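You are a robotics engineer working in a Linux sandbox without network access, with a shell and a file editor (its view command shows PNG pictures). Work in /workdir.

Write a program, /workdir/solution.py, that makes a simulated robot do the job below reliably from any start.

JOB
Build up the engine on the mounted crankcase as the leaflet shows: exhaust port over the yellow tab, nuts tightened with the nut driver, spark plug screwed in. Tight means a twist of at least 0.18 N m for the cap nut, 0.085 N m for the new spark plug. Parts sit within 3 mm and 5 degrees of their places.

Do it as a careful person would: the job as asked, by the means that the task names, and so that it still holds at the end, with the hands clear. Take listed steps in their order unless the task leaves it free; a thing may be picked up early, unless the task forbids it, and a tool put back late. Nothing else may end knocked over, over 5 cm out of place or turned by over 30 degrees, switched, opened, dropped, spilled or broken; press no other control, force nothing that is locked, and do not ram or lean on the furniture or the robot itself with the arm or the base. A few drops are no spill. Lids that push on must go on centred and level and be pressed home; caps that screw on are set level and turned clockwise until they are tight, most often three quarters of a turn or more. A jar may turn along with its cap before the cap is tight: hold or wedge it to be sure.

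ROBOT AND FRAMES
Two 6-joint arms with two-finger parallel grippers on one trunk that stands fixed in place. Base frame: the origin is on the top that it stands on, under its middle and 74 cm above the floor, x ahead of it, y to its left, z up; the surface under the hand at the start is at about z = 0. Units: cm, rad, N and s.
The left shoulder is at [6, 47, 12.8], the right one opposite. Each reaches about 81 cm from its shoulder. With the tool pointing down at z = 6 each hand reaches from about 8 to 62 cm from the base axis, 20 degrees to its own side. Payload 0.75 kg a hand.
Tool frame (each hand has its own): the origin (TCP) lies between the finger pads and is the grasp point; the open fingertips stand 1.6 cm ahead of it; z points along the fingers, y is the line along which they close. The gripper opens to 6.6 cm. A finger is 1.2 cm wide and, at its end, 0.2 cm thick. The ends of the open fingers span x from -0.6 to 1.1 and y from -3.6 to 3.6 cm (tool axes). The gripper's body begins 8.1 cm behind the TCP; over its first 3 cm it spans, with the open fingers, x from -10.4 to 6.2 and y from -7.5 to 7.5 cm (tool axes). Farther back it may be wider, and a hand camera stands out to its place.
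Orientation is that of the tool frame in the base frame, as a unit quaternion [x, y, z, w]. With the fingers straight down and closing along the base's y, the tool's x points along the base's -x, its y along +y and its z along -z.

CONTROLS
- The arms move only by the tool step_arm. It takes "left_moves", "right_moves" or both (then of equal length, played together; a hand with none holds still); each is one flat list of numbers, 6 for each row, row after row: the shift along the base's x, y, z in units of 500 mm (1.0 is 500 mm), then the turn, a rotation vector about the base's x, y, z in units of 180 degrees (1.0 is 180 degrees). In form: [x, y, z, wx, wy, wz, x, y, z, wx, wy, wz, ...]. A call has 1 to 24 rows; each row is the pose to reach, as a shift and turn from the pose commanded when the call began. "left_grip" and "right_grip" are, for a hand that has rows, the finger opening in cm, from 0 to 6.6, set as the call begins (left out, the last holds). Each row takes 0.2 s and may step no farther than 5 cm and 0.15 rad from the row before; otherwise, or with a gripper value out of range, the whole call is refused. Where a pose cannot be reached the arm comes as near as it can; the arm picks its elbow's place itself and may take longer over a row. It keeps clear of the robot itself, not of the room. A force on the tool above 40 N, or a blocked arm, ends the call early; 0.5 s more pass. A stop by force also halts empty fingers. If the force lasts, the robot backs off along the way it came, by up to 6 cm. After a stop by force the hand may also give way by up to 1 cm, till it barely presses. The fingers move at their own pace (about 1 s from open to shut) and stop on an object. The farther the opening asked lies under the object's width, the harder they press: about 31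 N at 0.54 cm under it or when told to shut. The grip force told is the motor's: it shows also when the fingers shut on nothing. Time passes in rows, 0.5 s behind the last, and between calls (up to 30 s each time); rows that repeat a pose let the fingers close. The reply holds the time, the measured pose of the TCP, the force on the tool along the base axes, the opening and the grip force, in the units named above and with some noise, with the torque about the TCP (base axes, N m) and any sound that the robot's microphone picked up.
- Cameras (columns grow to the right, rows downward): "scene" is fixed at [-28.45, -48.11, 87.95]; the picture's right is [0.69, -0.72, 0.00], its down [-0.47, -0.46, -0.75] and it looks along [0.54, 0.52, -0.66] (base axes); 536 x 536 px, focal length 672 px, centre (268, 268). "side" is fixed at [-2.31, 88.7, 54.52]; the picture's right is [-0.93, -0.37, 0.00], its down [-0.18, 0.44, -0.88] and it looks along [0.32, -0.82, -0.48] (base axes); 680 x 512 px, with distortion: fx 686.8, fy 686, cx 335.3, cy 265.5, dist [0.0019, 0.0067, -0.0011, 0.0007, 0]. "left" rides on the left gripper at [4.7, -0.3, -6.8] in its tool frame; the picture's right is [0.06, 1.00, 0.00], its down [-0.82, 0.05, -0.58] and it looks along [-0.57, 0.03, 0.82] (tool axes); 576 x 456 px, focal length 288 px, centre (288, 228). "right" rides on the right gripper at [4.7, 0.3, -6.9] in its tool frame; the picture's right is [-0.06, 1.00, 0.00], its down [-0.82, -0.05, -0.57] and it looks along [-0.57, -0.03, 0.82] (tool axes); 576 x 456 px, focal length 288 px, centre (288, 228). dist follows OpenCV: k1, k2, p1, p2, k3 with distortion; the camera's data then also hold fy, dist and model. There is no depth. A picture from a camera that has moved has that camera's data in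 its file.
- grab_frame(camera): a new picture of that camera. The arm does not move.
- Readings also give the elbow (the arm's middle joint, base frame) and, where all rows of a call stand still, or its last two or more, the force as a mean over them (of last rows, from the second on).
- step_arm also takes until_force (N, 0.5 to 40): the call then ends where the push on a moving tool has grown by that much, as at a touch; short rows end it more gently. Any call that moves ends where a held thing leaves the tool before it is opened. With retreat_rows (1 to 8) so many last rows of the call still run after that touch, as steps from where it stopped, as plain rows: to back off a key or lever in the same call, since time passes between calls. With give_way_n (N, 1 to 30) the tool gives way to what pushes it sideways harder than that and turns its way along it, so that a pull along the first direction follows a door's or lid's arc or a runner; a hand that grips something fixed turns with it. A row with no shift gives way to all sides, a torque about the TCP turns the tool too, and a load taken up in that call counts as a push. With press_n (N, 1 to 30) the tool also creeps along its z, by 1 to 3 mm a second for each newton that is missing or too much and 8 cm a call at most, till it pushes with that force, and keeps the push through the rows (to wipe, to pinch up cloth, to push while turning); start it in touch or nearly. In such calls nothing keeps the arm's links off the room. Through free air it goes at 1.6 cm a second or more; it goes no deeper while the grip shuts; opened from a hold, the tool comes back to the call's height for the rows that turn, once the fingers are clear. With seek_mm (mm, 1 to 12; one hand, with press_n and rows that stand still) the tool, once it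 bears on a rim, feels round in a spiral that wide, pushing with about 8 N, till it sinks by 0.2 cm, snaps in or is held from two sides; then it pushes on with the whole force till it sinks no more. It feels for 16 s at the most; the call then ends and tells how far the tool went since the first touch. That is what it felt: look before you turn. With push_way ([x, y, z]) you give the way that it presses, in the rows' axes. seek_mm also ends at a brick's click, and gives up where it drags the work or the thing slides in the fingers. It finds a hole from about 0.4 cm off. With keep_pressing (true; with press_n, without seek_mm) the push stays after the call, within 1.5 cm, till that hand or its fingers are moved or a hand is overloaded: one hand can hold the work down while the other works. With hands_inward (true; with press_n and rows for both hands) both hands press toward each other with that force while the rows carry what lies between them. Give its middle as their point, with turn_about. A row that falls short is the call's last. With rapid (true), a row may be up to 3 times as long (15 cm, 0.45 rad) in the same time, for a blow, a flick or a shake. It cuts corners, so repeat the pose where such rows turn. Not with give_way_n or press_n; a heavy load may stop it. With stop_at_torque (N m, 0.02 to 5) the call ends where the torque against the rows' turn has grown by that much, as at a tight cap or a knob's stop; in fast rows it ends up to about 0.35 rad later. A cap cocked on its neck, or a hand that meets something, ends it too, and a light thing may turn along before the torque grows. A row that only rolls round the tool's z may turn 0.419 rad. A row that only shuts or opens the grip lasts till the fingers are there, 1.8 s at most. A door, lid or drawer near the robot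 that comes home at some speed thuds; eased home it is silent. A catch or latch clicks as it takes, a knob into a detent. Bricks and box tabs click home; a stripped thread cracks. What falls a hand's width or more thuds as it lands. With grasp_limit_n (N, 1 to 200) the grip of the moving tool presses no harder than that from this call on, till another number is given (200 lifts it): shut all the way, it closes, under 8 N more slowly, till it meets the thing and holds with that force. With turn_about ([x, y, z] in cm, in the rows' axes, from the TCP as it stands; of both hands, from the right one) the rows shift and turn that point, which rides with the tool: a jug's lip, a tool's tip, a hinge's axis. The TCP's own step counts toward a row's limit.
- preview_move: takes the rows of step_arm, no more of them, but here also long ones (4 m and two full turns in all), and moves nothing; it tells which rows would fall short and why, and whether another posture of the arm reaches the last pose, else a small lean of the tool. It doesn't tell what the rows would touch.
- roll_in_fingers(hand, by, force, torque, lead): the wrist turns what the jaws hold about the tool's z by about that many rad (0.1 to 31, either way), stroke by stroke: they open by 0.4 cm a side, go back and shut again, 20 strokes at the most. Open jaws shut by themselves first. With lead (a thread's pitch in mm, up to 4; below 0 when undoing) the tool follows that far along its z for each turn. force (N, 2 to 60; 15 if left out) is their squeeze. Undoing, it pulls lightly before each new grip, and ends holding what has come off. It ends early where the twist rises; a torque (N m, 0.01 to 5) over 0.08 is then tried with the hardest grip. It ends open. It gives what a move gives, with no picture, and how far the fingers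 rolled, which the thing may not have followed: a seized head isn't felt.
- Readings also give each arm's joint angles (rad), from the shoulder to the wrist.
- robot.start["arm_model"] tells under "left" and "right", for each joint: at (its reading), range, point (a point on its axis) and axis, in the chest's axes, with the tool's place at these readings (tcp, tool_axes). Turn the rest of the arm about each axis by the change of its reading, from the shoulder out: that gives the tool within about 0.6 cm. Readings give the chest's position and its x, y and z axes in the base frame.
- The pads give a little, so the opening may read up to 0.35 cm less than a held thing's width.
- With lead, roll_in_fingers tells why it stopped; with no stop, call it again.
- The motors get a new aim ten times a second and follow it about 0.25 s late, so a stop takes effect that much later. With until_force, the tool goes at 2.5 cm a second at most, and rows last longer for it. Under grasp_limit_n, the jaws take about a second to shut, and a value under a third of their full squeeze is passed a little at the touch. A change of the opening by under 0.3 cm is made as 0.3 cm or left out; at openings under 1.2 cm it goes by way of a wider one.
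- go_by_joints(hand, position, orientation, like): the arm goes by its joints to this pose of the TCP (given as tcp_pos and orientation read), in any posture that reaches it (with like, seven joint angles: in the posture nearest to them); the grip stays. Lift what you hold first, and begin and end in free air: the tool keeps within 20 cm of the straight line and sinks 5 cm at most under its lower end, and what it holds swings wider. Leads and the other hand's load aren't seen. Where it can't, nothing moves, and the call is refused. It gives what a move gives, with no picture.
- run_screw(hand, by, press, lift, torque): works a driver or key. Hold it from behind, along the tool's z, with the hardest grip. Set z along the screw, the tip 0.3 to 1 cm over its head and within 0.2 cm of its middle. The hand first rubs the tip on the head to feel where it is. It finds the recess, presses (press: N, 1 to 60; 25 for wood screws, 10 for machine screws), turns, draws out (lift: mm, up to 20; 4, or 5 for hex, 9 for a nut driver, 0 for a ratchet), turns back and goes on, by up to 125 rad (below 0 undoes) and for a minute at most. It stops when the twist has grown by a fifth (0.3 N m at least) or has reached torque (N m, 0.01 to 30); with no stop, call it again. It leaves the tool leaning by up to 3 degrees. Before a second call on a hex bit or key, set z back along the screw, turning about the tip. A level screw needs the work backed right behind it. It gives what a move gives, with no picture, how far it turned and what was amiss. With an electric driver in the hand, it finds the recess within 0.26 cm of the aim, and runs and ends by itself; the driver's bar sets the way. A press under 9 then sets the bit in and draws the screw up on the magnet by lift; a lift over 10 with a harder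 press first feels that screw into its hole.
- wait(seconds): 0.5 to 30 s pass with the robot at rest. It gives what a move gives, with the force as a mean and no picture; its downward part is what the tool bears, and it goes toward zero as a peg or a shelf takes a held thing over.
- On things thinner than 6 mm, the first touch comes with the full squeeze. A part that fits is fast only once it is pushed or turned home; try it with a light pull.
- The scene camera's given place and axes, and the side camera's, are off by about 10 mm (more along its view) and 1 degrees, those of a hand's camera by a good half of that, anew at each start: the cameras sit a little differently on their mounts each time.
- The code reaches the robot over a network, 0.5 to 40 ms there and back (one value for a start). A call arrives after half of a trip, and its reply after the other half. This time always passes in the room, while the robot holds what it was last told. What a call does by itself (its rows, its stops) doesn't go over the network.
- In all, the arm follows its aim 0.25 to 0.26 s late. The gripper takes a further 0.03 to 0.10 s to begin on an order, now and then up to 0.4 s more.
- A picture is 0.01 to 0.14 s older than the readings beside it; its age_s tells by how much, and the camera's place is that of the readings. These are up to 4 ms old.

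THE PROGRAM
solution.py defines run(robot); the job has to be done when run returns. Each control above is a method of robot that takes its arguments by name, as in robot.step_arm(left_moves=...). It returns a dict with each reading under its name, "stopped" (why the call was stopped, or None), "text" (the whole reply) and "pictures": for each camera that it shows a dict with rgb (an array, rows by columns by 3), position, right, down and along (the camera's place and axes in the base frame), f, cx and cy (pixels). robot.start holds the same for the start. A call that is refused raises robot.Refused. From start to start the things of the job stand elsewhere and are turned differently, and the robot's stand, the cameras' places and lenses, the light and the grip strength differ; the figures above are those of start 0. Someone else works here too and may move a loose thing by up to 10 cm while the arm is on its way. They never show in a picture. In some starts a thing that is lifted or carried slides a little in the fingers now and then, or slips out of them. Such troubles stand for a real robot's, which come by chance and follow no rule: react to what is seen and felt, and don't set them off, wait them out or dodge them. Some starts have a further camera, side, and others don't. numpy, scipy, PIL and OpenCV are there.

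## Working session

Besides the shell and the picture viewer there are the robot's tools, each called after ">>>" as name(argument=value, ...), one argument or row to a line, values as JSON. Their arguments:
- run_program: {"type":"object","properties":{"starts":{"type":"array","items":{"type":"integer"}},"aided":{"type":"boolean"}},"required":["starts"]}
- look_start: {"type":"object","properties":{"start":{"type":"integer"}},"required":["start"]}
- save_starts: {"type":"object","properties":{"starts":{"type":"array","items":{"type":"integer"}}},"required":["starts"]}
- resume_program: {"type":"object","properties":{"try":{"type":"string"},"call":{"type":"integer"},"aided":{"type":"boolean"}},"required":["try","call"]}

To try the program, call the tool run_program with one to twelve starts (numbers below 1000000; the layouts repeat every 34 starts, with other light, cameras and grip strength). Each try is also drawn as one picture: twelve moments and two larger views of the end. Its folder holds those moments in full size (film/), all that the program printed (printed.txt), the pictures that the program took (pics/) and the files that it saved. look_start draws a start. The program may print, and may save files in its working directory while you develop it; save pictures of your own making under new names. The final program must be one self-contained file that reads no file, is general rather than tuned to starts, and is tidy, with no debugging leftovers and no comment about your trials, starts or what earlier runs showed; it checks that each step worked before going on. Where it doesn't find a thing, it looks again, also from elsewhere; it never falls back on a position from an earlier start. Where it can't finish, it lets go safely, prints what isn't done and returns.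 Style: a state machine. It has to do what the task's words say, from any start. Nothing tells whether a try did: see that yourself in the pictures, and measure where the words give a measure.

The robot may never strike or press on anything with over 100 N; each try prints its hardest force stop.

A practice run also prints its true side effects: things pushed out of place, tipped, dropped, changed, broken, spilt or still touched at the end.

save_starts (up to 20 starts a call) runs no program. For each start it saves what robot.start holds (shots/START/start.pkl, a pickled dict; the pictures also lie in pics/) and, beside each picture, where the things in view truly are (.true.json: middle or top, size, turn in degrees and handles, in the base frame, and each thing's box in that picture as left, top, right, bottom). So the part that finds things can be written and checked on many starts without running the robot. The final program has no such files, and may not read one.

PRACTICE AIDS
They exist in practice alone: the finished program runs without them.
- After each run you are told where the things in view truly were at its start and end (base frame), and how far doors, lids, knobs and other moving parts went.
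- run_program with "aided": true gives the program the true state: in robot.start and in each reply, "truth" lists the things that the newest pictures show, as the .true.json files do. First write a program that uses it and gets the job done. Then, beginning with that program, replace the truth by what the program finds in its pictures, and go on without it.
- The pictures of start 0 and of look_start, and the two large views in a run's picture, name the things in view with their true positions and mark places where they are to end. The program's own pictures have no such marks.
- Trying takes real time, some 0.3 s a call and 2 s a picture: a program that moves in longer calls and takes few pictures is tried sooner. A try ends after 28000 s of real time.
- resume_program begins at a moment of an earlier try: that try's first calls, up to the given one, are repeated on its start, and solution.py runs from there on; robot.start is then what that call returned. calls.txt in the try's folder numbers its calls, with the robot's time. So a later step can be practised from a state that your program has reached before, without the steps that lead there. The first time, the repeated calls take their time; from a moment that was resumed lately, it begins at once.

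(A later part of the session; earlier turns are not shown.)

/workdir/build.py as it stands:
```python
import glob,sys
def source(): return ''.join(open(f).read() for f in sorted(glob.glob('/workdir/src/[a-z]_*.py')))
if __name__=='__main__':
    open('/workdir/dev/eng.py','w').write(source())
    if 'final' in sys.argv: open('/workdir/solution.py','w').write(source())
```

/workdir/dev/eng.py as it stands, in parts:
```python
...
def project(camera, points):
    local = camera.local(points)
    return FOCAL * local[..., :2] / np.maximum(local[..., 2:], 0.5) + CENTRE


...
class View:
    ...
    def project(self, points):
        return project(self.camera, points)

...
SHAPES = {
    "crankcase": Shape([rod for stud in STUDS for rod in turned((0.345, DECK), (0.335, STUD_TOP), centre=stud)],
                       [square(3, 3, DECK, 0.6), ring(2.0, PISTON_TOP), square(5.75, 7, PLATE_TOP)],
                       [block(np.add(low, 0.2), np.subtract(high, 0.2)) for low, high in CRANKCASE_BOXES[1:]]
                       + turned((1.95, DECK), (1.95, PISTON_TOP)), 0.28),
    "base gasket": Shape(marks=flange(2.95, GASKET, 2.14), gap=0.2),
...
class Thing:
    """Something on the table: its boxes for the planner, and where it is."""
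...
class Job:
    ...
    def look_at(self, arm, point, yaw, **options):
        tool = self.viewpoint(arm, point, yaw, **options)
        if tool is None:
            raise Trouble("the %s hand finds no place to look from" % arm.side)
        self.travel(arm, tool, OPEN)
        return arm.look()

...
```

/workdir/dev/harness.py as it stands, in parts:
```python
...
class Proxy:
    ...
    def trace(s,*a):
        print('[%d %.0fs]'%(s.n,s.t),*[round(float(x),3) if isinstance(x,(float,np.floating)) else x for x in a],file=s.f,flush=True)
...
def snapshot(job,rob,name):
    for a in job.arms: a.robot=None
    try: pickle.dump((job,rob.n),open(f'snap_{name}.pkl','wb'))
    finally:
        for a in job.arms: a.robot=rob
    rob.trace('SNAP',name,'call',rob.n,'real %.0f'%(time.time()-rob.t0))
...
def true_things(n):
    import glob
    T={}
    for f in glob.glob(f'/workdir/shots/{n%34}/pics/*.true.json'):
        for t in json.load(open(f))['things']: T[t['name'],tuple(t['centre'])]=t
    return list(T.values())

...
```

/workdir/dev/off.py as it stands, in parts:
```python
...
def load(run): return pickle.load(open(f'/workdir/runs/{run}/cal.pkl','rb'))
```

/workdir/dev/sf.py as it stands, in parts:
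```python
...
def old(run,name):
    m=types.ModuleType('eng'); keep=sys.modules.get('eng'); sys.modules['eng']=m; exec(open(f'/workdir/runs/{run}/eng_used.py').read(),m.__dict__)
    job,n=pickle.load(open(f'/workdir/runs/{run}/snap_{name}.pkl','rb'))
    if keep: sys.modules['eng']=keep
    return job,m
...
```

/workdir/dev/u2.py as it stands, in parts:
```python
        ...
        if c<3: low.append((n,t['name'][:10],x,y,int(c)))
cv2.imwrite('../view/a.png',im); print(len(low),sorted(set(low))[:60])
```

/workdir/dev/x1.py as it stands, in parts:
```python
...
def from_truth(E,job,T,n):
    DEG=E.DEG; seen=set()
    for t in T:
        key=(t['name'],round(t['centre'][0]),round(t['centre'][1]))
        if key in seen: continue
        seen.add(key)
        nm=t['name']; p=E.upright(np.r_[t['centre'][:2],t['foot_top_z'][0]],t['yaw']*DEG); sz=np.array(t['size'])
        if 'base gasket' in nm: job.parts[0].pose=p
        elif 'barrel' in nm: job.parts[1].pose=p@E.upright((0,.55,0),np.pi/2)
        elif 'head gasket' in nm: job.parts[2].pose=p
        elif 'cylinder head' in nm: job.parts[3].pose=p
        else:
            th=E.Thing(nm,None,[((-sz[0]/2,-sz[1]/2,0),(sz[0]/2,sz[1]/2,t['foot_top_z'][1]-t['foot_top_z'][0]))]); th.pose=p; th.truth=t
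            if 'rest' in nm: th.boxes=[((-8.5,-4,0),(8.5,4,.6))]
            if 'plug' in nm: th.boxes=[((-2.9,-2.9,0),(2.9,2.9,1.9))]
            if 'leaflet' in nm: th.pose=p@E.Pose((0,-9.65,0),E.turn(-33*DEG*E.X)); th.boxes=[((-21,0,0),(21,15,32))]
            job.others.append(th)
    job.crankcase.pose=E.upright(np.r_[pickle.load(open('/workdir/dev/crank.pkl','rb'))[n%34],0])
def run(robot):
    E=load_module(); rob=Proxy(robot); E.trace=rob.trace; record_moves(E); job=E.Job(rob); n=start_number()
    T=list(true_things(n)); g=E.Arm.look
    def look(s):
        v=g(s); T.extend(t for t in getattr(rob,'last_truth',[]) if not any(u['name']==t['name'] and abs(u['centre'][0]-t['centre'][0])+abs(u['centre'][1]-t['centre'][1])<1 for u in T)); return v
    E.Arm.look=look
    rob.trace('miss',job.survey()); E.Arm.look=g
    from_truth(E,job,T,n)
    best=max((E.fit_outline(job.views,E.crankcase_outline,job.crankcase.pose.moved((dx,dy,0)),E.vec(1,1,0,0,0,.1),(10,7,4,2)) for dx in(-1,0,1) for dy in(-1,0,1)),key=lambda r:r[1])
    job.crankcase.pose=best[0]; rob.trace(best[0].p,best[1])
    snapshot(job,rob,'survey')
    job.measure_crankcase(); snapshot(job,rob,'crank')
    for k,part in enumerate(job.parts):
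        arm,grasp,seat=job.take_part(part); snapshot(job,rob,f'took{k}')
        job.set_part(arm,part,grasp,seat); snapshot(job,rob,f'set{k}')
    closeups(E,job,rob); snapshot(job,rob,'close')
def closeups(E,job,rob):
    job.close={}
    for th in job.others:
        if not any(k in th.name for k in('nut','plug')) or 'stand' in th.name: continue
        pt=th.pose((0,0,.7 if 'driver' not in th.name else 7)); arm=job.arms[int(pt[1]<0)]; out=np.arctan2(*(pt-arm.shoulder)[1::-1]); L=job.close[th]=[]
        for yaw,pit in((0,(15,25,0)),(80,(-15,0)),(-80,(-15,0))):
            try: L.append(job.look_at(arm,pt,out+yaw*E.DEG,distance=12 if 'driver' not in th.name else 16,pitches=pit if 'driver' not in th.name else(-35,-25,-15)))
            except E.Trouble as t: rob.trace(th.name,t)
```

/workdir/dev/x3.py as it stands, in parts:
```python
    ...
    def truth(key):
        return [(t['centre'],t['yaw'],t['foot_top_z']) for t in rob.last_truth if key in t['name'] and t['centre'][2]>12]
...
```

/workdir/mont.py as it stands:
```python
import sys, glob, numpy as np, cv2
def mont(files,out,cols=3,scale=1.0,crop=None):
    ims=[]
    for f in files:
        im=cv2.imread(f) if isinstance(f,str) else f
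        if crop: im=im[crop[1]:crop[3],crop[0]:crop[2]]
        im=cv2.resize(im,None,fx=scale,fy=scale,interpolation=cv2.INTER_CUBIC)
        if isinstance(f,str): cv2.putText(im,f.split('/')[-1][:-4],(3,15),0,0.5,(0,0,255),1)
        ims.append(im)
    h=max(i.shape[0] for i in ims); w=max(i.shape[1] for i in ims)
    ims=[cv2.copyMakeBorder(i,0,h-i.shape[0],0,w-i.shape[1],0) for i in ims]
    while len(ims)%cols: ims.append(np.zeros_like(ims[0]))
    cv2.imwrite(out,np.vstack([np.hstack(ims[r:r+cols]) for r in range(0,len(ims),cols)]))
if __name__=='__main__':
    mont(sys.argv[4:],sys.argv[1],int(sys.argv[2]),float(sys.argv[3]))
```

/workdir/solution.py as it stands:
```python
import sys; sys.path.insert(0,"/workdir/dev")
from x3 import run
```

View /workdir/view/a.png

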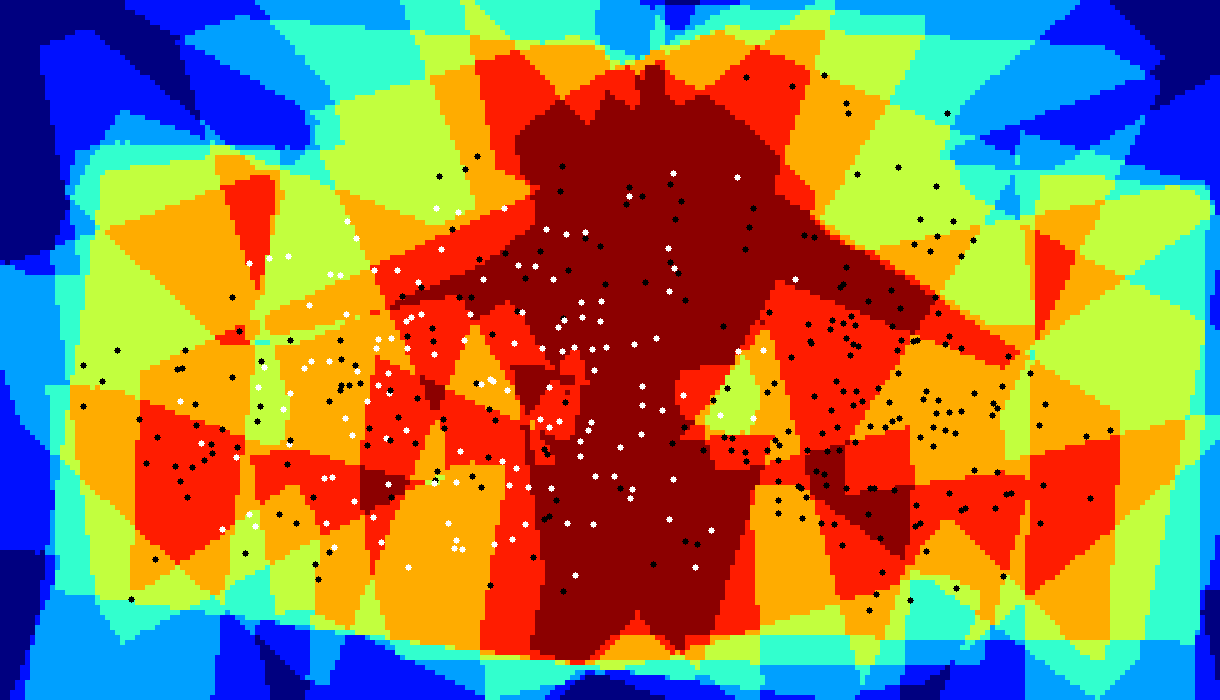

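```bash
cd /workdir/dev; cat > u3.py <<'E'
from harness import *
C=pickle.load(open('crank.pkl','rb'))
for n in range(34):
    T=true_things(n); s=[]
    for t in T:
        if t['name']=='cap nut':
            z=t['foot_top_z'][0]; s.append(('U' if t['tilt']<10 else 'S' if t['tilt']<120 else 'D')+('' if z<.3 else 'p' if z<1.2 else 'b')+('' if t['tilt'] in(0,90,180) else str(t['tilt'])))
    o=[(t['name'][:9],t['tilt'],t['foot_top_z'][0]) for t in T if t['name']!='cap nut' and (t['tilt'] not in(0,90) or ('plug' in t['name'] and t['foot_top_z'][0]>.1))]
    print(n,np.round(C[n]),len(T),' '.join(s),o)
E
python3 u3.py; sed -n 1,40p ../runs/015_start10/log.txt | cut -c1-170 | grep -v miss | head -5; grep -n "snug\|tight\|off\|hard\|regr\|stopped" ../runs/015_start10/log.txt | cut -c1-210
```

```text
0 [33.  8.] 13 U U U Ub []
1 [32.  2.] 13 S U U U []
2 [28. -1.] 14 U Up U U []
3 [32. -4.] 14 Ub U U U []
4 [24.  2.] 12 U Up U Ub []
5 [21.  0.] 14 U U U U []
6 [23. -9.] 13 U U U Up []
7 [32.  7.] 14 U Up U U []
8 [17.  9.] 14 U U S U []
9 [27.  3.] 13 U Up U U []
10 [32. -8.] 13 U U U Ub []
11 [32. -8.] 14 U Up U Ub []
12 [27. -4.] 14 U Ub U U []
13 [32. -9.] 13 U U U U []
14 [31.  2.] 13 U U S S []
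15 [33. -8.] 13 U U U U []
16 [23. -3.] 14 U U U U []
17 [33. -9.] 14 U U U U []
18 [31. -3.] 13 U U U U []
19 [31. -3.] 14 U U U U []
20 [27.  6.] 14 U U U Ub []
21 [22.  3.] 13 U Ub U U []
22 [23. -3.] 14 U U U U []
23 [32.  2.] 14 D Ub U U []
24 [32.  3.] 13 U U U U []
25 [32.  6.] 14 U U S U []
26 [32. -8.] 13 U Ub U U [('new spark', 82, -0.2)]
27 [24.  1.] 14 U U S U []
28 [28. -3.] 14 U U U U []
29 [27.  2.] 12 U U U U []
30 [20. -9.] 13 U S U U []
31 [17.  5.] 13 U Ub U U []
32 [27. -3.] 13 U D U U []
33 [28. -2.] 14 Ub U U U []
[193 334s] in hand [-0.    0.02  0.  ] 0.743
[196 339s] in hand [-0.  0.  0.] 0.865
[202 344s] over [0.01 0.03 0.5 ] [ 0.16 -0.2   0.07] F [3.5 5.9 4.2] M [-0.23, 0.1, 0.01] w 1.23 33.1
[203 346s] down [ 0.06  0.03 -0.13] [ 0.22 -0.11 -0.17] F [ 4.3  5.3 17.7] M [-0.28, 0.21, -0.02] w 1.23 32.5
[204 346s] down truth [([29.9, -10.1, 18.2], -132.0, [17.4, 18.9])] []
78:[286 491s]   > step_arm {'grasp_limit_n': 12, 'stop_at_torque': 0.12, 'rapid': True, 'right_grip': 0.0} | stopped in row 13 (right hand): the torque grew by the amount asked; the commanded pose is now the me
80:[287 491s] snug truth [([34.2, -5.8, 18.2], 76.0, [17.4, 18.9]), ([29.9, -10.1, 17.4], -141.0, [16.7, 18.1])] [([29.7, -10.3, 23.7], -139.0, [16.7, 30.6])]
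81:[287 491s] SNAP snug1 call 287 real 474
82:[288 492s] hard [0.12 0.08 0.  ] [ 0.22 -0.05  0.46] F [-2.  -4.4 -0.1] M [0.13, -0.2, -0.02] w 2.53 31.3
83:[290 497s] regripped [-0.37 -0.03  0.78] [0.11 0.95 0.91] F [4.  5.7 0. ] M [0.1, -0.05, 0.04] w 2.53 32.7
84:[291 498s] tighten 3 [-0.37 -0.02  0.79] [ 0.04  0.85 -2.21] F [ 7.5 11.   4. ] M [-0.08, 0.1, 0.1] w 2.53 33.1
85:[292 498s] tighten 6 [-0.39  0.05  0.79] [ 0.28  0.71 -4.39] F [ 8.  10.9  3.1] M [-0.1, 0.22, 0.25] w 2.53 33.3
86:[293 499s] tighten 9 [-0.42  0.08  0.79] [ 0.33  0.81 -5.97] F [ 5.3  7.1 -0.4] M [-0.1, 0.03, 0.42] w 2.53 33.1
87:[294 499s] tight truth [([34.2, -5.8, 18.2], 76.0, [17.4, 18.9]), ([29.9, -10.1, 17.4], -142.0, [16.7, 18.1])] [([29.8, -10.2, 23.6], -146.0, [16.7, 30.6])]
88:[296 502s]   > step_arm {} | stopped in row 5 (right hand): the held thing left the tool; the commanded pose is now the measured one | heard: thud, thud, thud stopped in row 5 (right hand): the held thing le
89:[296 502s] off [-0.87  0.05  4.8 ] [0.44 1.7  3.6 ] F [-0.5 -2.  -2.4] M [0.14, -0.16, -0.03] w 0.0 25.8
90:[297 502s] off truth [([34.2, -5.8, 18.2], 76.0, [17.4, 18.9]), ([29.9, -10.1, 17.4], -142.0, [16.7, 18.1])] []
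145:[352 671s] snug truth [([34.2, -5.8, 18.2], 76.0, [17.4, 18.9]), ([29.9, -10.1, 17.4], -142.0, [16.7, 18.1])] []
146:[352 671s] SNAP snug0 call 352 real 817
147:[353 673s] hard [-0.5  -0.78 -2.  ] [-1.2   0.6   0.11] F [ 0.6  0.9 -1.4] M [-0.01, -0.08, -0.02] w 0.0 25.6
148:[354 674s] tighten 3 [-0.36 -0.38 -0.55] [ 0.9  -0.27 -3.08] F [-6.1 -7.6 -6.3] M [1.07, -0.76, -0.19] w 0.0 25.1
149:[355 675s] tighten 6 [-0.35 -0.42 -0.67] [ 0.53 -0.25 -5.83] F [0.9 2.3 0.1] M [0.38, -0.29, -0.01] w 0.0 25.4
150:[356 676s] tighten 9 [-0.47 -0.55 -1.64] [-0.98  0.79 -8.8 ] F [2.2 3.2 0.2] M [-0.09, -0.07, 0.0] w 0.0 25.9
151:[357 676s] tighten 12 [-0.34 -0.42 -1.12] [ -0.61   0.14 -12.22] F [4.5 5.4 1.7] M [-0.21, 0.05, -0.01] w 0.0 25.6
152:[358 677s] tighten 15 [-0.38 -0.37 -0.75] [ -0.22   0.08 -14.97] F [-3.8 -6.5 -4. ] M [0.16, -0.15, -0.04] w 0.0 26.1
153:[359 678s] tighten 18 [-0.38 -0.4  -0.19] [ -0.05   0.08 -17.86] F [-3.2 -4.3 -0.9] M [0.02, -0.09, -0.06] w 0.0 25.7
154:[360 679s] tighten 21 [-0.29 -0.28 -0.25] [ -0.04   0.13 -20.87] F [-0.2  0.9  1.5] M [-0.24, 0.08, 0.0] w 0.0 25.8
155:[361 680s] tighten 24 [-0.21 -0.19 -0.25] [ -0.18   0.19 -23.87] F [-2.5 -1.7  0. ] M [-0.26, 0.05, 0.01] w 0.0 25.8
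156:[362 681s] tighten 27 [-0.11 -0.12 -0.12] [ -0.14   0.16 -26.81] F [-0.2 -0.7  0.1] M [-0.15, 0.17, 0.1] w 0.0 26.2
157:[363 682s] tighten 30 [-0.1  -0.11 -0.11] [ -0.41   0.1  -30.12] F [ 1.9  3.3 -1.1] M [-0.17, 0.04, -0.01] w 0.0 25.8
158:[364 683s] tighten 33 [-0.05  0.06  0.01] [  0.14   0.1  -33.07] F [6.3 7.8 1.8] M [0.01, -0.03, 0.03] w 0.0 25.3
159:[365 684s] tighten 36 [ 0.02 -0.09 -0.07] [ -0.08   0.06 -35.99] F [10.2 12.5  6.6] M [-0.07, 0.09, 0.1] w 0.0 25.6
160:[366 685s] tighten 39 [-0.09  0.04 -0.04] [  0.15   0.23 -38.81] F [12.8 16.2  8.1] M [-0.2, 0.03, 0.03] w 0.0 26.0
161:[367 686s] tighten 42 [-0.01  0.03 -0.04] [  0.16  -0.07 -41.81] F [13.4 17.7  8.9] M [-0.1, 0.23, 0.09] w 0.0 25.6
162:[368 686s] tighten 45 [-0.03 -0.01 -0.08] [ -0.16  -0.02 -44.77] F [13.7 17.7  9.6] M [-0.2, 0.05, 0.03] w 0.0 25.4
163:[369 687s] tighten 48 [ 0.01 -0.02  0.04] [  0.1    0.23 -47.91] F [13.7 19.1 10.4] M [-0.17, 0.11, 0.03] w 0.0 26.3
164:[370 688s] tighten 51 [ 0.09 -0.09 -0.04] [  0.04  -0.18 -51.  ] F [11.7 14.7  7. ] M [-0.1, 0.16, 0.07] w 0.0 26.6
165:[371 689s] tighten 54 [ 0.01  0.08 -0.01] [  0.04   0.13 -53.86] F [15.3 18.1 10.3] M [-0.18, 0.06, 0.0] w 0.0 25.8
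166:[372 690s] tighten 57 [0.04 0.06 0.  ] [ -0.01  -0.11 -56.96] F [13.7 16.8 10.4] M [-0.14, 0.14, 0.06] w 0.0 26.4
167:[373 691s] tighten 60 [-0.    0.01 -0.05] [ -0.13  -0.02 -59.86] F [13.2 17.5  9.5] M [-0.17, 0.1, 0.04] w 0.0 25.9
168:[374 692s] tighten 63 [ 0.17  0.01 -0.03] [ -0.06  -0.26 -63.17] F [14.6 16.5  9.3] M [-0.14, 0.16, 0.09] w 0.0 26.3
169:[375 693s] tighten 66 [-0.01 -0.06  0.01] [  0.03   0.02 -65.94] F [13.3 15.5  9. ] M [-0.21, 0.06, 0.04] w 0.0 25.7
170:[376 694s] tighten 69 [ 0.07 -0.05 -0.07] [  0.01  -0.09 -69.09] F [14.2 16.8  9.8] M [-0.15, 0.18, 0.11] w 0.0 25.3
171:[377 695s] tighten 72 [ 0.04 -0.07 -0.06] [  0.    -0.15 -71.93] F [13.4 16.8  9.2] M [-0.12, 0.16, 0.06] w 0.0 26.4
172:[378 696s] tighten 75 [ 0.01 -0.04 -0.11] [ -0.3   -0.   -75.09] F [13.4 16.3  9.6] M [-0.17, 0.17, 0.11] w 0.0 26.2
173:[379 696s] tighten 78 [ 0.08 -0.06 -0.05] [ -0.1   -0.41 -77.93] F [13.1 15.2  9.2] M [-0.18, 0.16, 0.07] w 0.0 25.6
174:[380 697s] tighten 81 [ 0.04  0.06 -0.03] [  0.2   -0.01 -80.88] F [12.8 16.7  9.7] M [-0.18, 0.09, 0.01] w 0.0 25.9
175:[381 698s] tighten 84 [-0.04  0.01  0.01] [  0.04  -0.12 -83.99] F [12.8 16.1  8.6] M [-0.11, 0.15, 0.09] w 0.0 25.7
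176:[382 699s] tighten 87 [-0.01  0.02 -0.02] [ -0.06  -0.08 -87.  ] F [13.2 15.4  8.3] M [-0.12, 0.16, 0.08] w 0.0 25.7
177:[383 700s] tighten 90 [-0.05 -0.01 -0.05] [ -0.11  -0.35 -89.84] F [12.1 15.3  8.1] M [-0.15, 0.19, 0.07] w 0.0 26.0
178:[384 700s] tight truth [([34.2, -5.8, 18.2], 76.0, [17.4, 18.9]), ([29.9, -10.1, 17.4], -142.0, [16.7, 18.1])] []
179:[386 702s] off [-0.14 -0.11  3.08] [ 0.12 -0.26  2.22] F [-11.9 -14.6 -11.2] M [0.11, -0.18, -0.06] w 0.0 25.7
180:[387 702s] off truth [([34.2, -5.8, 18.2], 76.0, [17.4, 18.9]), ([29.9, -10.1, 17.4], -142.0, [16.7, 18.1])] []
181:[388 703s] SNAP tight call 388 real 881
```

```bash
cd /workdir; python3 - <<'E'
s=open('dev/x1.py').read()
s=s.replace("E.Thing(nm,None,[","E.Thing(nm,[").replace("            if 'plug' in nm:","            if 'peg' in nm: th.boxes=[((-8.5,-5,0),(8.5,5,1.6))]\n            if 'plug' in nm:")
a=s.index("    best=max("); b=s.index("def closeups")
s=s[:a]+"""    snapshot(job,rob,'survey')
    closeups(E,job,rob)
    for th in job.parts+[job.crankcase]:
        pt=th.pose((0,0,2 if th in job.parts else 14.5)); arm=job.arms[int(pt[1]<0)]; out=np.arctan2(*(pt-arm.shoulder)[1::-1]); L=job.close[th]=[]
        try: L.append(job.look_at(arm,pt,out,pitches=(15,0,28,-12,-25) if th in job.parts else (-10,-25)))
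        except E.Trouble as t: rob.trace(th.name,t)
    snapshot(job,rob,'close')
"""+s[b:]
s=s.replace("for yaw,pit in((0,(15,25,0)),(80,(-15,0)),(-80,(-15,0))):","for yaw,pit in((0,(15,25,0)),(90,(-15,0)))[:1+('driver' not in th.name)]:")
open('dev/x1.py','w').write(s)
E
printf 'import sys; sys.path.insert(0,"/workdir/dev")\nfrom x1 import run\n' > solution.py; python3 build.py; cd dev; python3 -c "import eng; print(eng.SHAPES.keys())"
```

```text
dict_keys(['crankcase', 'base gasket', 'head gasket', 'barrel', 'head', 'cap nut', 'spark plug', 'nut driver'])
```

>>> run_program(
  starts=[2,4,8,11,14,23,25,26,27,30,31,32],
  aided=true,
)

```text
start 2: the program ran to its end; ended at 156 s after 92 calls; force stops 0; side effects: none; picture: runs/016_start2/film.png
truly, at the start (base frame, cm): green base gasket middle [31.3, 33.4, 1.6], turned -93.0 degrees; finned cylinder barrel middle [40.8, -2.0, 2.7], turned -91.0 degrees; copper head gasket middle [30.8, 23.8, 1.6], turned -93.0 degrees; cylinder head middle [37.0, 9.1, 1.3], turned -16.0 degrees; cap nut middle [18.5, -12.2, 0.7], turned -160.0 degrees; cap nut middle [22.2, -5.9, 1.5], turned 116.0 degrees; cap nut middle [36.4, -35.1, 0.7], turned -17.0 degrees; cap nut middle [39.8, -31.6, 0.7], turned -21.0 degrees; new spark plug middle [8.9, -17.5, 1.0], turned 151.0 degrees; peg board middle [30.5, -29.9, 1.0], turned -92.0 degrees; gasket rest middle [31.1, 28.6, 0.8], turned -93.0 degrees; teal nut driver middle [38.6, -46.5, 8.5], turned -67.0 degrees; engine leaflet middle [60.0, -3.4, 13.3], turned -91.0 degrees; nut driver stand middle [38.6, -46.5, 2.0], turned -67.0 degrees
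truly, at the end (base frame, cm): green base gasket middle [31.3, 33.4, 1.6], turned -93.0 degrees; finned cylinder barrel middle [40.8, -2.0, 2.7], turned -91.0 degrees; copper head gasket middle [30.8, 23.8, 1.6], turned -93.0 degrees; cylinder head middle [37.0, 9.1, 1.3], turned -16.0 degrees; cap nut middle [18.5, -12.2, 0.7], turned -160.0 degrees; cap nut middle [22.2, -5.9, 1.5], turned 116.0 degrees; cap nut middle [36.4, -35.1, 0.7], turned -17.0 degrees; cap nut middle [39.8, -31.6, 0.7], turned -21.0 degrees; new spark plug middle [8.9, -17.5, 1.0], turned 151.0 degrees; engine leaflet middle [60.0, -3.4, 13.3], turned -91.0 degrees; peg board middle [30.5, -29.9, 1.0], turned -92.0 degrees; gasket rest middle [31.1, 28.6, 0.8], turned -93.0 degrees

start 4: the program ran to its end; ended at 179 s after 95 calls; force stops 0; side effects: none; picture: runs/016_start4/film.png
truly, at the start (base frame, cm): green base gasket middle [35.0, 30.5, 1.6], turned -105.0 degrees; finned cylinder barrel middle [15.6, 29.7, 2.7], turned -70.0 degrees; copper head gasket middle [32.5, 21.3, 1.6], turned -105.0 degrees; cylinder head middle [38.1, 10.6, 1.3], turned 74.0 degrees; cap nut middle [30.6, 0.2, 0.7], turned 29.0 degrees; cap nut middle [26.4, -0.6, 1.5], turned 142.0 degrees; cap nut middle [9.3, 3.3, 0.7], turned 83.0 degrees; cap nut middle [29.9, -15.0, 2.3], turned -23.0 degrees; new spark plug middle [30.5, -29.1, 1.0], turned 166.0 degrees; gasket rest middle [33.8, 25.9, 0.8], turned -105.0 degrees; peg board middle [25.4, -14.8, 1.0], turned -68.0 degrees; engine leaflet middle [54.4, 5.3, 13.3], turned -91.0 degrees
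truly, at the end (base frame, cm): green base gasket middle [35.0, 30.5, 1.6], turned -105.0 degrees; finned cylinder barrel middle [15.6, 29.7, 2.7], turned -70.0 degrees; copper head gasket middle [32.5, 21.3, 1.6], turned -105.0 degrees; cylinder head middle [38.1, 10.6, 1.3], turned 74.0 degrees; cap nut middle [30.6, 0.2, 0.7], turned 29.0 degrees; cap nut middle [26.4, -0.6, 1.5], turned 142.0 degrees; cap nut middle [9.3, 3.3, 0.7], turned 83.0 degrees; cap nut middle [29.9, -15.0, 2.3], turned -23.0 degrees; new spark plug middle [30.5, -29.1, 1.0], turned 166.0 degrees; teal nut driver middle [39.4, -43.0, 8.5], turned -112.0 degrees; peg board middle [25.4, -14.8, 1.0], turned -68.0 degrees; gasket rest middle [33.8, 25.9, 0.8], turned -105.0 degrees; engine leaflet middle [54.4, 5.3, 13.3], turned -91.0 degrees; nut driver stand middle [39.4, -43.0, 2.0], turned -112.0 degrees

start 8: the program ran to its end; ended at 163 s after 98 calls; force stops 0; side effects: none; picture: runs/016_start8/film.png
truly, at the start (base frame, cm): green base gasket middle [23.3, 29.8, 1.6], turned -75.0 degrees; finned cylinder barrel middle [0.6, 15.2, 2.7], turned -65.0 degrees; copper head gasket middle [25.8, 20.6, 1.6], turned -75.0 degrees; cylinder head middle [13.9, 28.0, 1.3], turned -91.0 degrees; cap nut middle [34.2, -4.9, 0.7], turned 64.0 degrees; cap nut middle [25.8, 1.6, 0.7], turned 72.0 degrees; cap nut middle [26.8, -23.3, 0.7], turned -80.0 degrees; cap nut middle [15.8, -28.4, 0.7], turned 93.0 degrees; new spark plug middle [30.8, 8.7, 1.0], turned -33.0 degrees; gasket rest middle [24.6, 25.2, 0.8], turned -75.0 degrees; engine leaflet middle [49.6, 5.8, 13.3], turned -83.0 degrees; peg board middle [20.7, -21.9, 1.0], turned -81.0 degrees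; teal nut driver middle [28.1, -37.9, 8.5], turned -99.0 degrees; nut driver stand middle [28.1, -37.9, 2.0], turned -99.0 degrees
truly, at the end (base frame, cm): green base gasket middle [23.3, 29.8, 1.6], turned -75.0 degrees; finned cylinder barrel middle [0.6, 15.2, 2.7], turned -65.0 degrees; copper head gasket middle [25.8, 20.6, 1.6], turned -75.0 degrees; cylinder head middle [13.9, 28.0, 1.3], turned -91.0 degrees; cap nut middle [34.2, -4.9, 0.7], turned 64.0 degrees; cap nut middle [25.8, 1.6, 0.7], turned 72.0 degrees; cap nut middle [26.8, -23.3, 0.7], turned -80.0 degrees; cap nut middle [15.8, -28.4, 0.7], turned 93.0 degrees; new spark plug middle [30.8, 8.7, 1.0], turned -33.0 degrees; teal nut driver middle [28.1, -37.9, 8.5], turned -99.0 degrees; gasket rest middle [24.6, 25.2, 0.8], turned -75.0 degrees; nut driver stand middle [28.1, -37.9, 2.0], turned -99.0 degrees; engine leaflet middle [49.6, 5.8, 13.3], turned -83.0 degrees; peg board middle [20.7, -21.9, 1.0], turned -81.0 degrees

start 11: the program ran to its end; ended at 171 s after 96 calls; force stops 0; side effects: none; picture: runs/016_start11/film.png
truly, at the start (base frame, cm): green base gasket middle [32.0, 29.8, 1.6], turned -124.0 degrees; finned cylinder barrel middle [43.6, -9.1, 2.7], turned -102.0 degrees; copper head gasket middle [26.6, 21.8, 1.6], turned -124.0 degrees; cylinder head middle [34.7, 4.4, 1.3], turned -10.0 degrees; cap nut middle [32.1, -46.0, 0.7], turned -39.0 degrees; cap nut middle [26.8, -9.8, 1.5], turned -10.0 degrees; cap nut middle [26.0, -17.6, 0.7], turned -73.0 degrees; cap nut middle [22.5, -33.1, 2.3], turned 129.0 degrees; new spark plug middle [47.2, -31.1, 1.0], turned 82.0 degrees; peg board middle [27.9, -29.9, 1.0],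 turned -105.0 degrees; teal nut driver middle [47.9, -48.5, 8.5], turned -88.0 degrees; gasket rest middle [29.3, 25.8, 0.8], turned -124.0 degrees; nut driver stand middle [47.9, -48.5, 2.0], turned -88.0 degrees; engine leaflet middle [65.5, -7.2, 13.3], turned -93.0 degrees
truly, at the end (base frame, cm): green base gasket middle [32.0, 29.8, 1.6], turned -124.0 degrees; finned cylinder barrel middle [50.0, -13.7, 2.7], turned -108.0 degrees; copper head gasket middle [26.6, 21.8, 1.6], turned -124.0 degrees; cylinder head middle [34.7, 4.4, 1.3], turned -10.0 degrees; cap nut middle [32.1, -46.0, 0.7], turned -39.0 degrees; cap nut middle [26.8, -9.8, 1.5], turned -10.0 degrees; cap nut middle [26.0, -17.6, 0.7], turned -73.0 degrees; cap nut middle [22.5, -33.1, 2.3], turned 129.0 degrees; new spark plug middle [47.2, -31.1, 1.0], turned 82.0 degrees; peg board middle [27.9, -29.9, 1.0], turned -105.0 degrees; engine leaflet middle [65.5, -7.2, 13.3], turned -93.0 degrees; gasket rest middle [29.3, 25.8, 0.8], turned -124.0 degrees; teal nut driver middle [47.9, -48.5, 8.5], turned -88.0 degrees

start 14: the program ran to its end; ended at 153 s after 95 calls; force stops 0; side effects: none; picture: runs/016_start14/film.png
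truly, at the start (base frame, cm): green base gasket middle [44.3, 40.0, 1.6], turned -108.0 degrees; finned cylinder barrel middle [46.4, 5.7, 2.7], turned -9.0 degrees; copper head gasket middle [41.3, 30.9, 1.6], turned -108.0 degrees; cylinder head middle [20.4, 20.3, 1.3], turned 67.0 degrees; cap nut middle [44.3, -31.4, 0.7], turned -108.0 degrees; cap nut middle [24.1, -23.4, 0.7], turned -179.0 degrees; cap nut middle [24.7, -8.2, 0.7], turned -146.0 degrees; cap nut middle [27.1, -7.8, 0.7], turned -89.0 degrees; new spark plug middle [23.1, -12.3, 1.0], turned -7.0 degrees; peg board middle [36.0, -25.0, 1.0], turned -90.0 degrees; gasket rest middle [42.8, 35.5, 0.8], turned -108.0 degrees; teal nut driver middle [47.3, -39.5, 8.5], turned -82.0 degrees; engine leaflet middle [66.2, 5.2, 13.3], turned -92.0 degrees
truly, at the end (base frame, cm): green base gasket middle [44.3, 40.0, 1.6], turned -108.0 degrees; finned cylinder barrel middle [46.4, 5.7, 2.7], turned -9.0 degrees; copper head gasket middle [41.3, 30.9, 1.6], turned -108.0 degrees; cylinder head middle [20.4, 20.3, 1.3], turned 67.0 degrees; cap nut middle [44.3, -31.4, 0.7], turned -108.0 degrees; cap nut middle [24.1, -23.4, 0.7], turned -179.0 degrees; cap nut middle [24.7, -8.2, 0.7], turned -146.0 degrees; cap nut middle [27.1, -7.8, 0.7], turned -89.0 degrees; new spark plug middle [23.1, -12.3, 1.0], turned -7.0 degrees; teal nut driver middle [47.3, -39.5, 8.5], turned -82.0 degrees; peg board middle [36.0, -25.0, 1.0], turned -90.0 degrees; engine leaflet middle [66.2, 5.2, 13.3], turned -92.0 degrees; nut driver stand middle [47.3, -39.5, 2.0], turned -82.0 degrees; gasket rest middle [42.8, 35.5, 0.8], turned -108.0 degrees

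start 23: the program ran to its end; ended at 157 s after 96 calls; force stops 0; side effects: none; picture: runs/016_start23/film.png
truly, at the start (base frame, cm): green base gasket middle [40.8, 23.0, 1.6], turned -107.0 degrees; finned cylinder barrel middle [24.3, 20.3, 2.7], turned 92.0 degrees; copper head gasket middle [38.0, 13.8, 1.6], turned -107.0 degrees; cylinder head middle [16.0, 33.3, 1.3], turned 33.0 degrees; cap nut middle [24.1, -4.0, 0.7], turned -92.0 degrees; cap nut middle [25.8, -24.9, 2.3], turned 18.0 degrees; cap nut middle [30.7, -9.1, 0.7], turned 68.0 degrees; cap nut middle [37.6, -6.0, 0.7], turned 66.0 degrees; new spark plug middle [44.3, -34.4, 1.0], turned 23.0 degrees; peg board middle [25.6, -23.3, 1.0], turned -126.0 degrees; teal nut driver middle [29.7, -40.7, 8.5], turned -112.0 degrees; gasket rest middle [39.4, 18.4, 0.8], turned -107.0 degrees; engine leaflet middle [61.5, -9.9, 13.3], turned -96.0 degrees; nut driver stand middle [29.7, -40.7, 2.0], turned -112.0 degrees
truly, at the end (base frame, cm): green base gasket middle [40.8, 23.0, 1.6], turned -107.0 degrees; finned cylinder barrel middle [24.3, 20.3, 2.7], turned 92.0 degrees; copper head gasket middle [38.0, 13.8, 1.6], turned -107.0 degrees; cylinder head middle [16.0, 33.3, 1.3], turned 33.0 degrees; cap nut middle [24.1, -4.0, 0.7], turned -92.0 degrees; cap nut middle [25.8, -24.9, 2.3], turned 18.0 degrees; cap nut middle [30.7, -9.1, 0.7], turned 68.0 degrees; cap nut middle [37.6, -6.0, 0.7], turned 66.0 degrees; new spark plug middle [44.3, -34.4, 1.0], turned 23.0 degrees; teal nut driver middle [29.7, -40.7, 8.5], turned -112.0 degrees; gasket rest middle [39.4, 18.4, 0.8], turned -107.0 degrees; peg board middle [25.6, -23.3, 1.0], turned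 -126.0 degrees; nut driver stand middle [29.7, -40.7, 2.0], turned -112.0 degrees; engine leaflet middle [61.5, -9.9, 13.3], turned -96.0 degrees

start 25: the program ran to its end; ended at 171 s after 98 calls; force stops 0; side effects: none; picture: runs/016_start25/film.png
truly, at the start (base frame, cm): green base gasket middle [41.4, 36.6, 1.6], turned -71.0 degrees; finned cylinder barrel middle [48.4, 1.3, 2.7], turned -145.0 degrees; copper head gasket middle [44.6, 27.5, 1.6], turned -71.0 degrees; cylinder head middle [17.6, 32.1, 1.3], turned -20.0 degrees; cap nut middle [36.7, -2.0, 0.7], turned -110.0 degrees; cap nut middle [21.1, 2.9, 0.7], turned 168.0 degrees; cap nut middle [25.9, -26.2, 0.7], turned 143.0 degrees; cap nut middle [44.3, -19.2, 0.7], turned 41.0 degrees; new spark plug middle [47.7, -10.7, 1.0], turned 6.0 degrees; peg board middle [32.9, -15.1, 1.0], turned -91.0 degrees; gasket rest middle [43.0, 32.1, 0.8], turned -71.0 degrees; teal nut driver middle [49.9, -32.2, 8.5], turned -98.0 degrees; engine leaflet middle [66.5, 17.7, 13.3], turned -88.0 degrees; nut driver stand middle [49.9, -32.2, 2.0], turned -98.0 degrees
truly, at the end (base frame, cm): green base gasket middle [41.4, 36.6, 1.6], turned -71.0 degrees; finned cylinder barrel middle [48.4, 1.3, 2.7], turned -145.0 degrees; copper head gasket middle [44.6, 27.5, 1.6], turned -71.0 degrees; cylinder head middle [17.6, 32.1, 1.3], turned -20.0 degrees; cap nut middle [36.7, -2.0, 0.7], turned -110.0 degrees; cap nut middle [21.1, 2.9, 0.7], turned 168.0 degrees; cap nut middle [25.9, -26.2, 0.7], turned 143.0 degrees; cap nut middle [44.3, -19.2, 0.7], turned 41.0 degrees; new spark plug middle [47.7, -10.7, 1.0], turned 6.0 degrees; peg board middle [32.9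, -15.1, 1.0], turned -91.0 degrees; gasket rest middle [43.0, 32.1, 0.8], turned -71.0 degrees; teal nut driver middle [49.9, -32.2, 8.5], turned -98.0 degrees; engine leaflet middle [66.5, 17.7, 13.3], turned -88.0 degrees; nut driver stand middle [49.9, -32.2, 2.0], turned -98.0 degrees

start 26: the program ran to its end; ended at 169 s after 96 calls; force stops 0; side effects: none; picture: runs/016_start26/film.png
truly, at the start (base frame, cm): green base gasket middle [36.2, 21.5, 1.6], turned -53.0 degrees; finned cylinder barrel middle [53.0, 22.9, 2.7], turned -12.0 degrees; copper head gasket middle [42.0, 13.8, 1.6], turned -53.0 degrees; cylinder head middle [14.7, 10.9, 1.3], turned -146.0 degrees; cap nut middle [24.0, -7.6, 0.7], turned -26.0 degrees; cap nut middle [46.7, -30.6, 2.3], turned -159.0 degrees; cap nut middle [28.1, -31.1, 0.7], turned -90.0 degrees; cap nut middle [49.5, -6.5, 0.7], turned -173.0 degrees; new spark plug middle [30.3, -16.4, 1.2], turned 174.0 degrees; peg board middle [41.7, -24.9, 1.0], turned -78.0 degrees; gasket rest middle [39.1, 17.6, 0.8], turned -53.0 degrees; engine leaflet middle [66.1, -12.9, 13.3], turned -94.0 degrees; teal nut driver middle [51.9, -50.9, 8.5], turned -121.0 degrees
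truly, at the end (base frame, cm): green base gasket middle [36.2, 21.5, 1.6], turned -53.0 degrees; finned cylinder barrel middle [53.0, 22.9, 2.7], turned -12.0 degrees; copper head gasket middle [42.0, 13.8, 1.6], turned -53.0 degrees; cylinder head middle [14.7, 10.9, 1.3], turned -146.0 degrees; cap nut middle [19.7, -10.9, 0.7], turned -26.0 degrees; cap nut middle [46.7, -30.6, 2.3], turned -159.0 degrees; cap nut middle [28.1, -31.1, 0.7], turned -90.0 degrees; cap nut middle [49.5, -6.5, 0.7], turned -173.0 degrees; new spark plug middle [30.3, -16.4, 1.2], turned 174.0 degrees; peg board middle [41.7, -24.9, 1.0], turned -78.0 degrees; gasket rest middle [39.1, 17.6, 0.8], turned -53.0 degrees; engine leaflet middle [66.1, -12.9, 13.3], turned -94.0 degrees

start 27: the program ran to its end; ended at 151 s after 97 calls; force stops 0; side effects: none; picture: runs/016_start27/film.png
truly, at the start (base frame, cm): green base gasket middle [25.6, 30.9, 1.6], turned -85.0 degrees; finned cylinder barrel middle [40.8, 16.1, 2.7], turned 5.0 degrees; copper head gasket middle [26.4, 21.3, 1.6], turned -85.0 degrees; cylinder head middle [2.3, 20.6, 1.3], turned 42.0 degrees; cap nut middle [33.8, 11.3, 0.7], turned 12.0 degrees; cap nut middle [19.5, -30.0, 0.7], turned 53.0 degrees; cap nut middle [37.1, -18.0, 0.7], turned 166.0 degrees; cap nut middle [19.0, -26.6, 0.7], turned -73.0 degrees; new spark plug middle [37.4, -9.3, 1.0], turned 34.0 degrees; teal nut driver middle [21.7, -40.8, 8.5], turned -111.0 degrees; nut driver stand middle [21.7, -40.8, 2.0], turned -97.0 degrees; gasket rest middle [26.0, 26.1, 0.8], turned -85.0 degrees; peg board middle [34.8, -27.1, 1.0], turned -98.0 degrees; engine leaflet middle [57.3, 5.7, 13.3], turned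 -91.0 degrees
truly, at the end (base frame, cm): green base gasket middle [25.6, 30.9, 1.6], turned -85.0 degrees; finned cylinder barrel middle [40.8, 16.1, 2.7], turned 5.0 degrees; copper head gasket middle [26.4, 21.3, 1.6], turned -85.0 degrees; cylinder head middle [2.3, 20.6, 1.3], turned 42.0 degrees; cap nut middle [33.8, 11.3, 0.7], turned 12.0 degrees; cap nut middle [19.5, -30.0, 0.7], turned 53.0 degrees; cap nut middle [37.1, -18.0, 0.7], turned 166.0 degrees; cap nut middle [19.0, -26.6, 0.7], turned -73.0 degrees; new spark plug middle [37.4, -9.3, 1.0], turned 34.0 degrees; teal nut driver middle [21.7, -40.8, 8.5], turned -111.0 degrees; gasket rest middle [26.0, 26.1, 0.8], turned -85.0 degrees; nut driver stand middle [21.7, -40.8, 2.0], turned -97.0 degrees; engine leaflet middle [57.3, 5.7, 13.3], turned -91.0 degrees; peg board middle [34.8, -27.1, 1.0], turned -98.0 degrees

start 30: the program ran to its end; ended at 161 s after 94 calls; force stops 0; side effects: none; picture: runs/016_start30/film.png
truly, at the start (base frame, cm): green base gasket middle [33.3, 29.6, 1.6], turned -103.0 degrees; finned cylinder barrel middle [16.9, 10.5, 2.7], turned 150.0 degrees; copper head gasket middle [31.1, 20.3, 1.6], turned -103.0 degrees; cylinder head middle [3.3, 20.8, 1.3], turned -165.0 degrees; cap nut middle [18.3, -39.1, 0.7], turned 36.0 degrees; cap nut middle [36.3, -43.9, 0.7], turned -118.0 degrees; cap nut middle [20.2, -22.2, 0.7], turned -90.0 degrees; cap nut middle [35.0, -5.2, 0.7], turned 98.0 degrees; new spark plug middle [7.6, -16.3, 1.0], turned 146.0 degrees; peg board middle [32.6, -38.0, 1.0], turned -114.0 degrees; gasket rest middle [32.2, 24.9, 0.8], turned -103.0 degrees; engine leaflet middle [55.9, -6.4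, 13.3], turned -86.0 degrees; teal nut driver middle [28.5, -55.6, 8.5], turned -99.0 degrees
truly, at the end (base frame, cm): green base gasket middle [33.3, 29.6, 1.6], turned -103.0 degrees; finned cylinder barrel middle [16.9, 10.5, 2.7], turned 150.0 degrees; copper head gasket middle [31.1, 20.3, 1.6], turned -103.0 degrees; cylinder head middle [3.3, 20.8, 1.3], turned -165.0 degrees; cap nut middle [18.3, -39.1, 0.7], turned 36.0 degrees; cap nut middle [36.3, -43.9, 0.7], turned -118.0 degrees; cap nut middle [20.2, -22.2, 0.7], turned -90.0 degrees; cap nut middle [35.0, -5.2, 0.7], turned 98.0 degrees; new spark plug middle [7.6, -16.3, 1.0], turned 146.0 degrees; peg board middle [32.6, -38.0, 1.0], turned -114.0 degrees; engine leaflet middle [55.9, -6.4, 13.3], turned -86.0 degrees; gasket rest middle [32.2, 24.9, 0.8], turned -103.0 degrees

start 31: the program ran to its end; ended at 169 s after 100 calls; force stops 0; side effects: none; picture: runs/016_start31/film.png
truly, at the start (base frame, cm): green base gasket middle [32.4, 40.5, 1.6], turned -86.0 degrees; finned cylinder barrel middle [-0.5, 18.4, 2.7], turned -140.0 degrees; copper head gasket middle [33.2, 30.9, 1.6], turned -86.0 degrees; cylinder head middle [24.0, 19.2, 1.3], turned 161.0 degrees; cap nut middle [13.2, -18.2, 0.7], turned -158.0 degrees; cap nut middle [29.1, -28.3, 2.3], turned 174.0 degrees; cap nut middle [9.7, 9.7, 0.7], turned 10.0 degrees; cap nut middle [26.7, -3.4, 0.7], turned 113.0 degrees; new spark plug middle [19.0, -7.2, 1.0], turned -82.0 degrees; teal nut driver middle [25.1, -40.1, 8.5], turned -125.0 degrees; gasket rest middle [32.8, 35.7, 0.8], turned -86.0 degrees; nut driver stand middle [25.1, -40.1, 2.0], turned -125.0 degrees; peg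 board middle [26.1, -20.7, 1.0], turned -97.0 degrees
truly, at the end (base frame, cm): green base gasket middle [32.4, 40.5, 1.6], turned -86.0 degrees; finned cylinder barrel middle [-0.5, 18.4, 2.7], turned -140.0 degrees; copper head gasket middle [33.2, 30.9, 1.6], turned -86.0 degrees; cylinder head middle [24.0, 19.2, 1.3], turned 161.0 degrees; cap nut middle [13.2, -18.2, 0.7], turned -158.0 degrees; cap nut middle [24.3, -22.5, 2.3], turned -179.0 degrees; cap nut middle [9.7, 9.7, 0.7], turned 10.0 degrees; cap nut middle [26.7, -3.4, 0.7], turned 113.0 degrees; new spark plug middle [19.0, -7.2, 1.0], turned -82.0 degrees; teal nut driver middle [25.1, -40.1, 8.5], turned -125.0 degrees; nut driver stand middle [25.1, -40.1, 2.0], turned -125.0 degrees; peg board middle [26.1, -20.7, 1.0], turned -97.0 degrees; engine leaflet middle [49.3, 1.3, 13.3], turned -93.0 degrees; gasket rest middle [32.8, 35.7, 0.8], turned -86.0 degrees

start 32: the program ran to its end; ended at 175 s after 99 calls; force stops 0; side effects: none; picture: runs/016_start32/film.png
truly, at the start (base frame, cm): green base gasket middle [37.1, 18.7, 1.6], turned -98.0 degrees; finned cylinder barrel middle [51.4, 23.6, 2.7], turned 29.0 degrees; copper head gasket middle [35.8, 9.2, 1.6], turned -98.0 degrees; cylinder head middle [23.2, 12.9, 1.3], turned -53.0 degrees; cap nut middle [26.3, -12.6, 0.7], turned 68.0 degrees; cap nut middle [18.8, 3.4, 0.7], turned -24.0 degrees; cap nut middle [19.9, -15.7, 0.7], turned 94.0 degrees; cap nut middle [44.4, -11.5, 0.7], turned -166.0 degrees; new spark plug middle [34.0, -14.5, 1.0], turned 111.0 degrees; gasket rest middle [36.5, 13.9, 0.8], turned -98.0 degrees; peg board middle [31.0, -30.0, 1.0], turned -90.0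 degrees; engine leaflet middle [56.6, -5.3, 13.3], turned -90.0 degrees; teal nut driver middle [38.3, -49.4, 8.5], turned -83.0 degrees
truly, at the end (base frame, cm): green base gasket middle [37.1, 18.7, 1.6], turned -98.0 degrees; finned cylinder barrel middle [51.4, 23.6, 2.7], turned 29.0 degrees; copper head gasket middle [35.8, 9.2, 1.6], turned -98.0 degrees; cylinder head middle [23.2, 12.9, 1.3], turned -53.0 degrees; cap nut middle [26.3, -12.6, 0.7], turned 68.0 degrees; cap nut middle [18.8, 3.4, 0.7], turned -24.0 degrees; cap nut middle [16.1, -10.2, 0.7], turned 93.0 degrees; cap nut middle [44.4, -11.5, 0.7], turned -166.0 degrees; new spark plug middle [34.0, -14.5, 1.0], turned 111.0 degrees; gasket rest middle [36.5, 13.9, 0.8], turned -98.0 degrees; engine leaflet middle [56.6, -5.3, 13.3], turned -90.0 degrees; peg board middle [31.0, -30.0, 1.0], turned -90.0 degrees
```

```bash
cd /workdir; grep -H "SNAP\|finds no\|miss\|stopped" runs/016_*/log.txt | cut -c1-150; free -m
```

```text
runs/016_start11/log.txt:[46 70s] miss 0.154
runs/016_start11/log.txt:[46 70s] SNAP survey call 46 real 151
runs/016_start11/log.txt:[96 171s] SNAP close call 96 real 321
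runs/016_start14/log.txt:[46 68s] miss 0.178
runs/016_start14/log.txt:[46 68s] SNAP survey call 46 real 136
runs/016_start14/log.txt:[95 153s] SNAP close call 95 real 296
runs/016_start2/log.txt:[46 69s] miss 0.161
runs/016_start2/log.txt:[46 69s] SNAP survey call 46 real 138
runs/016_start2/log.txt:[92 156s] SNAP close call 92 real 294
runs/016_start23/log.txt:[46 69s] miss 0.177
runs/016_start23/log.txt:[46 69s] SNAP survey call 46 real 145
runs/016_start23/log.txt:[96 157s] SNAP close call 96 real 300
runs/016_start25/log.txt:[46 69s] miss 0.161
runs/016_start25/log.txt:[46 69s] SNAP survey call 46 real 144
runs/016_start25/log.txt:[98 170s] SNAP close call 98 real 322
runs/016_start26/log.txt:[46 70s] miss 0.152
runs/016_start26/log.txt:[46 70s] SNAP survey call 46 real 140
runs/016_start26/log.txt:[96 169s] SNAP close call 96 real 307
runs/016_start27/log.txt:[46 68s] miss 0.185
runs/016_start27/log.txt:[46 68s] SNAP survey call 46 real 139
runs/016_start27/log.txt:[97 151s] SNAP close call 97 real 287
runs/016_start30/log.txt:[46 68s] miss 0.159
runs/016_start30/log.txt:[46 68s] SNAP survey call 46 real 141
runs/016_start30/log.txt:[94 161s] SNAP close call 94 real 299
runs/016_start31/log.txt:[46 65s] miss 0.171
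runs/016_start31/log.txt:[46 65s] SNAP survey call 46 real 134
runs/016_start31/log.txt:[100 169s] SNAP close call 100 real 319
runs/016_start32/log.txt:[46 70s] miss 0.16
runs/016_start32/log.txt:[46 70s] SNAP survey call 46 real 147
runs/016_start32/log.txt:[99 175s] SNAP close call 99 real 331
runs/016_start4/log.txt:[46 69s] miss 0.177
runs/016_start4/log.txt:[46 69s] SNAP survey call 46 real 138
runs/016_start4/log.txt:[95 179s] SNAP close call 95 real 332
runs/016_start8/log.txt:[46 69s] miss 0.166
runs/016_start8/log.txt:[46 69s] SNAP survey call 46 real 139
runs/016_start8/log.txt:[98 163s] SNAP close call 98 real 318
               total        used        free      shared  buff/cache   available
Mem:            3984         359        3191          13         663        3624
Swap:              0           0           0
```

```bash
cd /workdir/dev; cat > u4.py <<'E'
from sf import *
ims=[]
for n in (2,4,8,11,14,23,25,27,30,32):
    job,m=old(f'016_start{n}','close')
    for th,L in job.close.items():
        if th.name=='cap nut' and (th.truth['tilt']>10 or th.pose.p[2]>.5 or n in(4,)):
            for v in L:
                c=v.project(th.pose((0,0,.7))); M=np.array([[2.2,0,100-2.2*c[0]],[0,2.2,100-2.2*c[1]]]); im=cv2.warpAffine(v.rgb[...,::-1],M,(200,200),flags=cv2.INTER_CUBIC)
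                cv2.putText(im,f"{n} t{th.truth['tilt']} z{th.pose.p[2]}",(2,12),0,.45,(0,0,255)); ims.append(im)
mont(ims,'../view/a.png',8)
E
python3 u4.py
```

```text
(no output)
```

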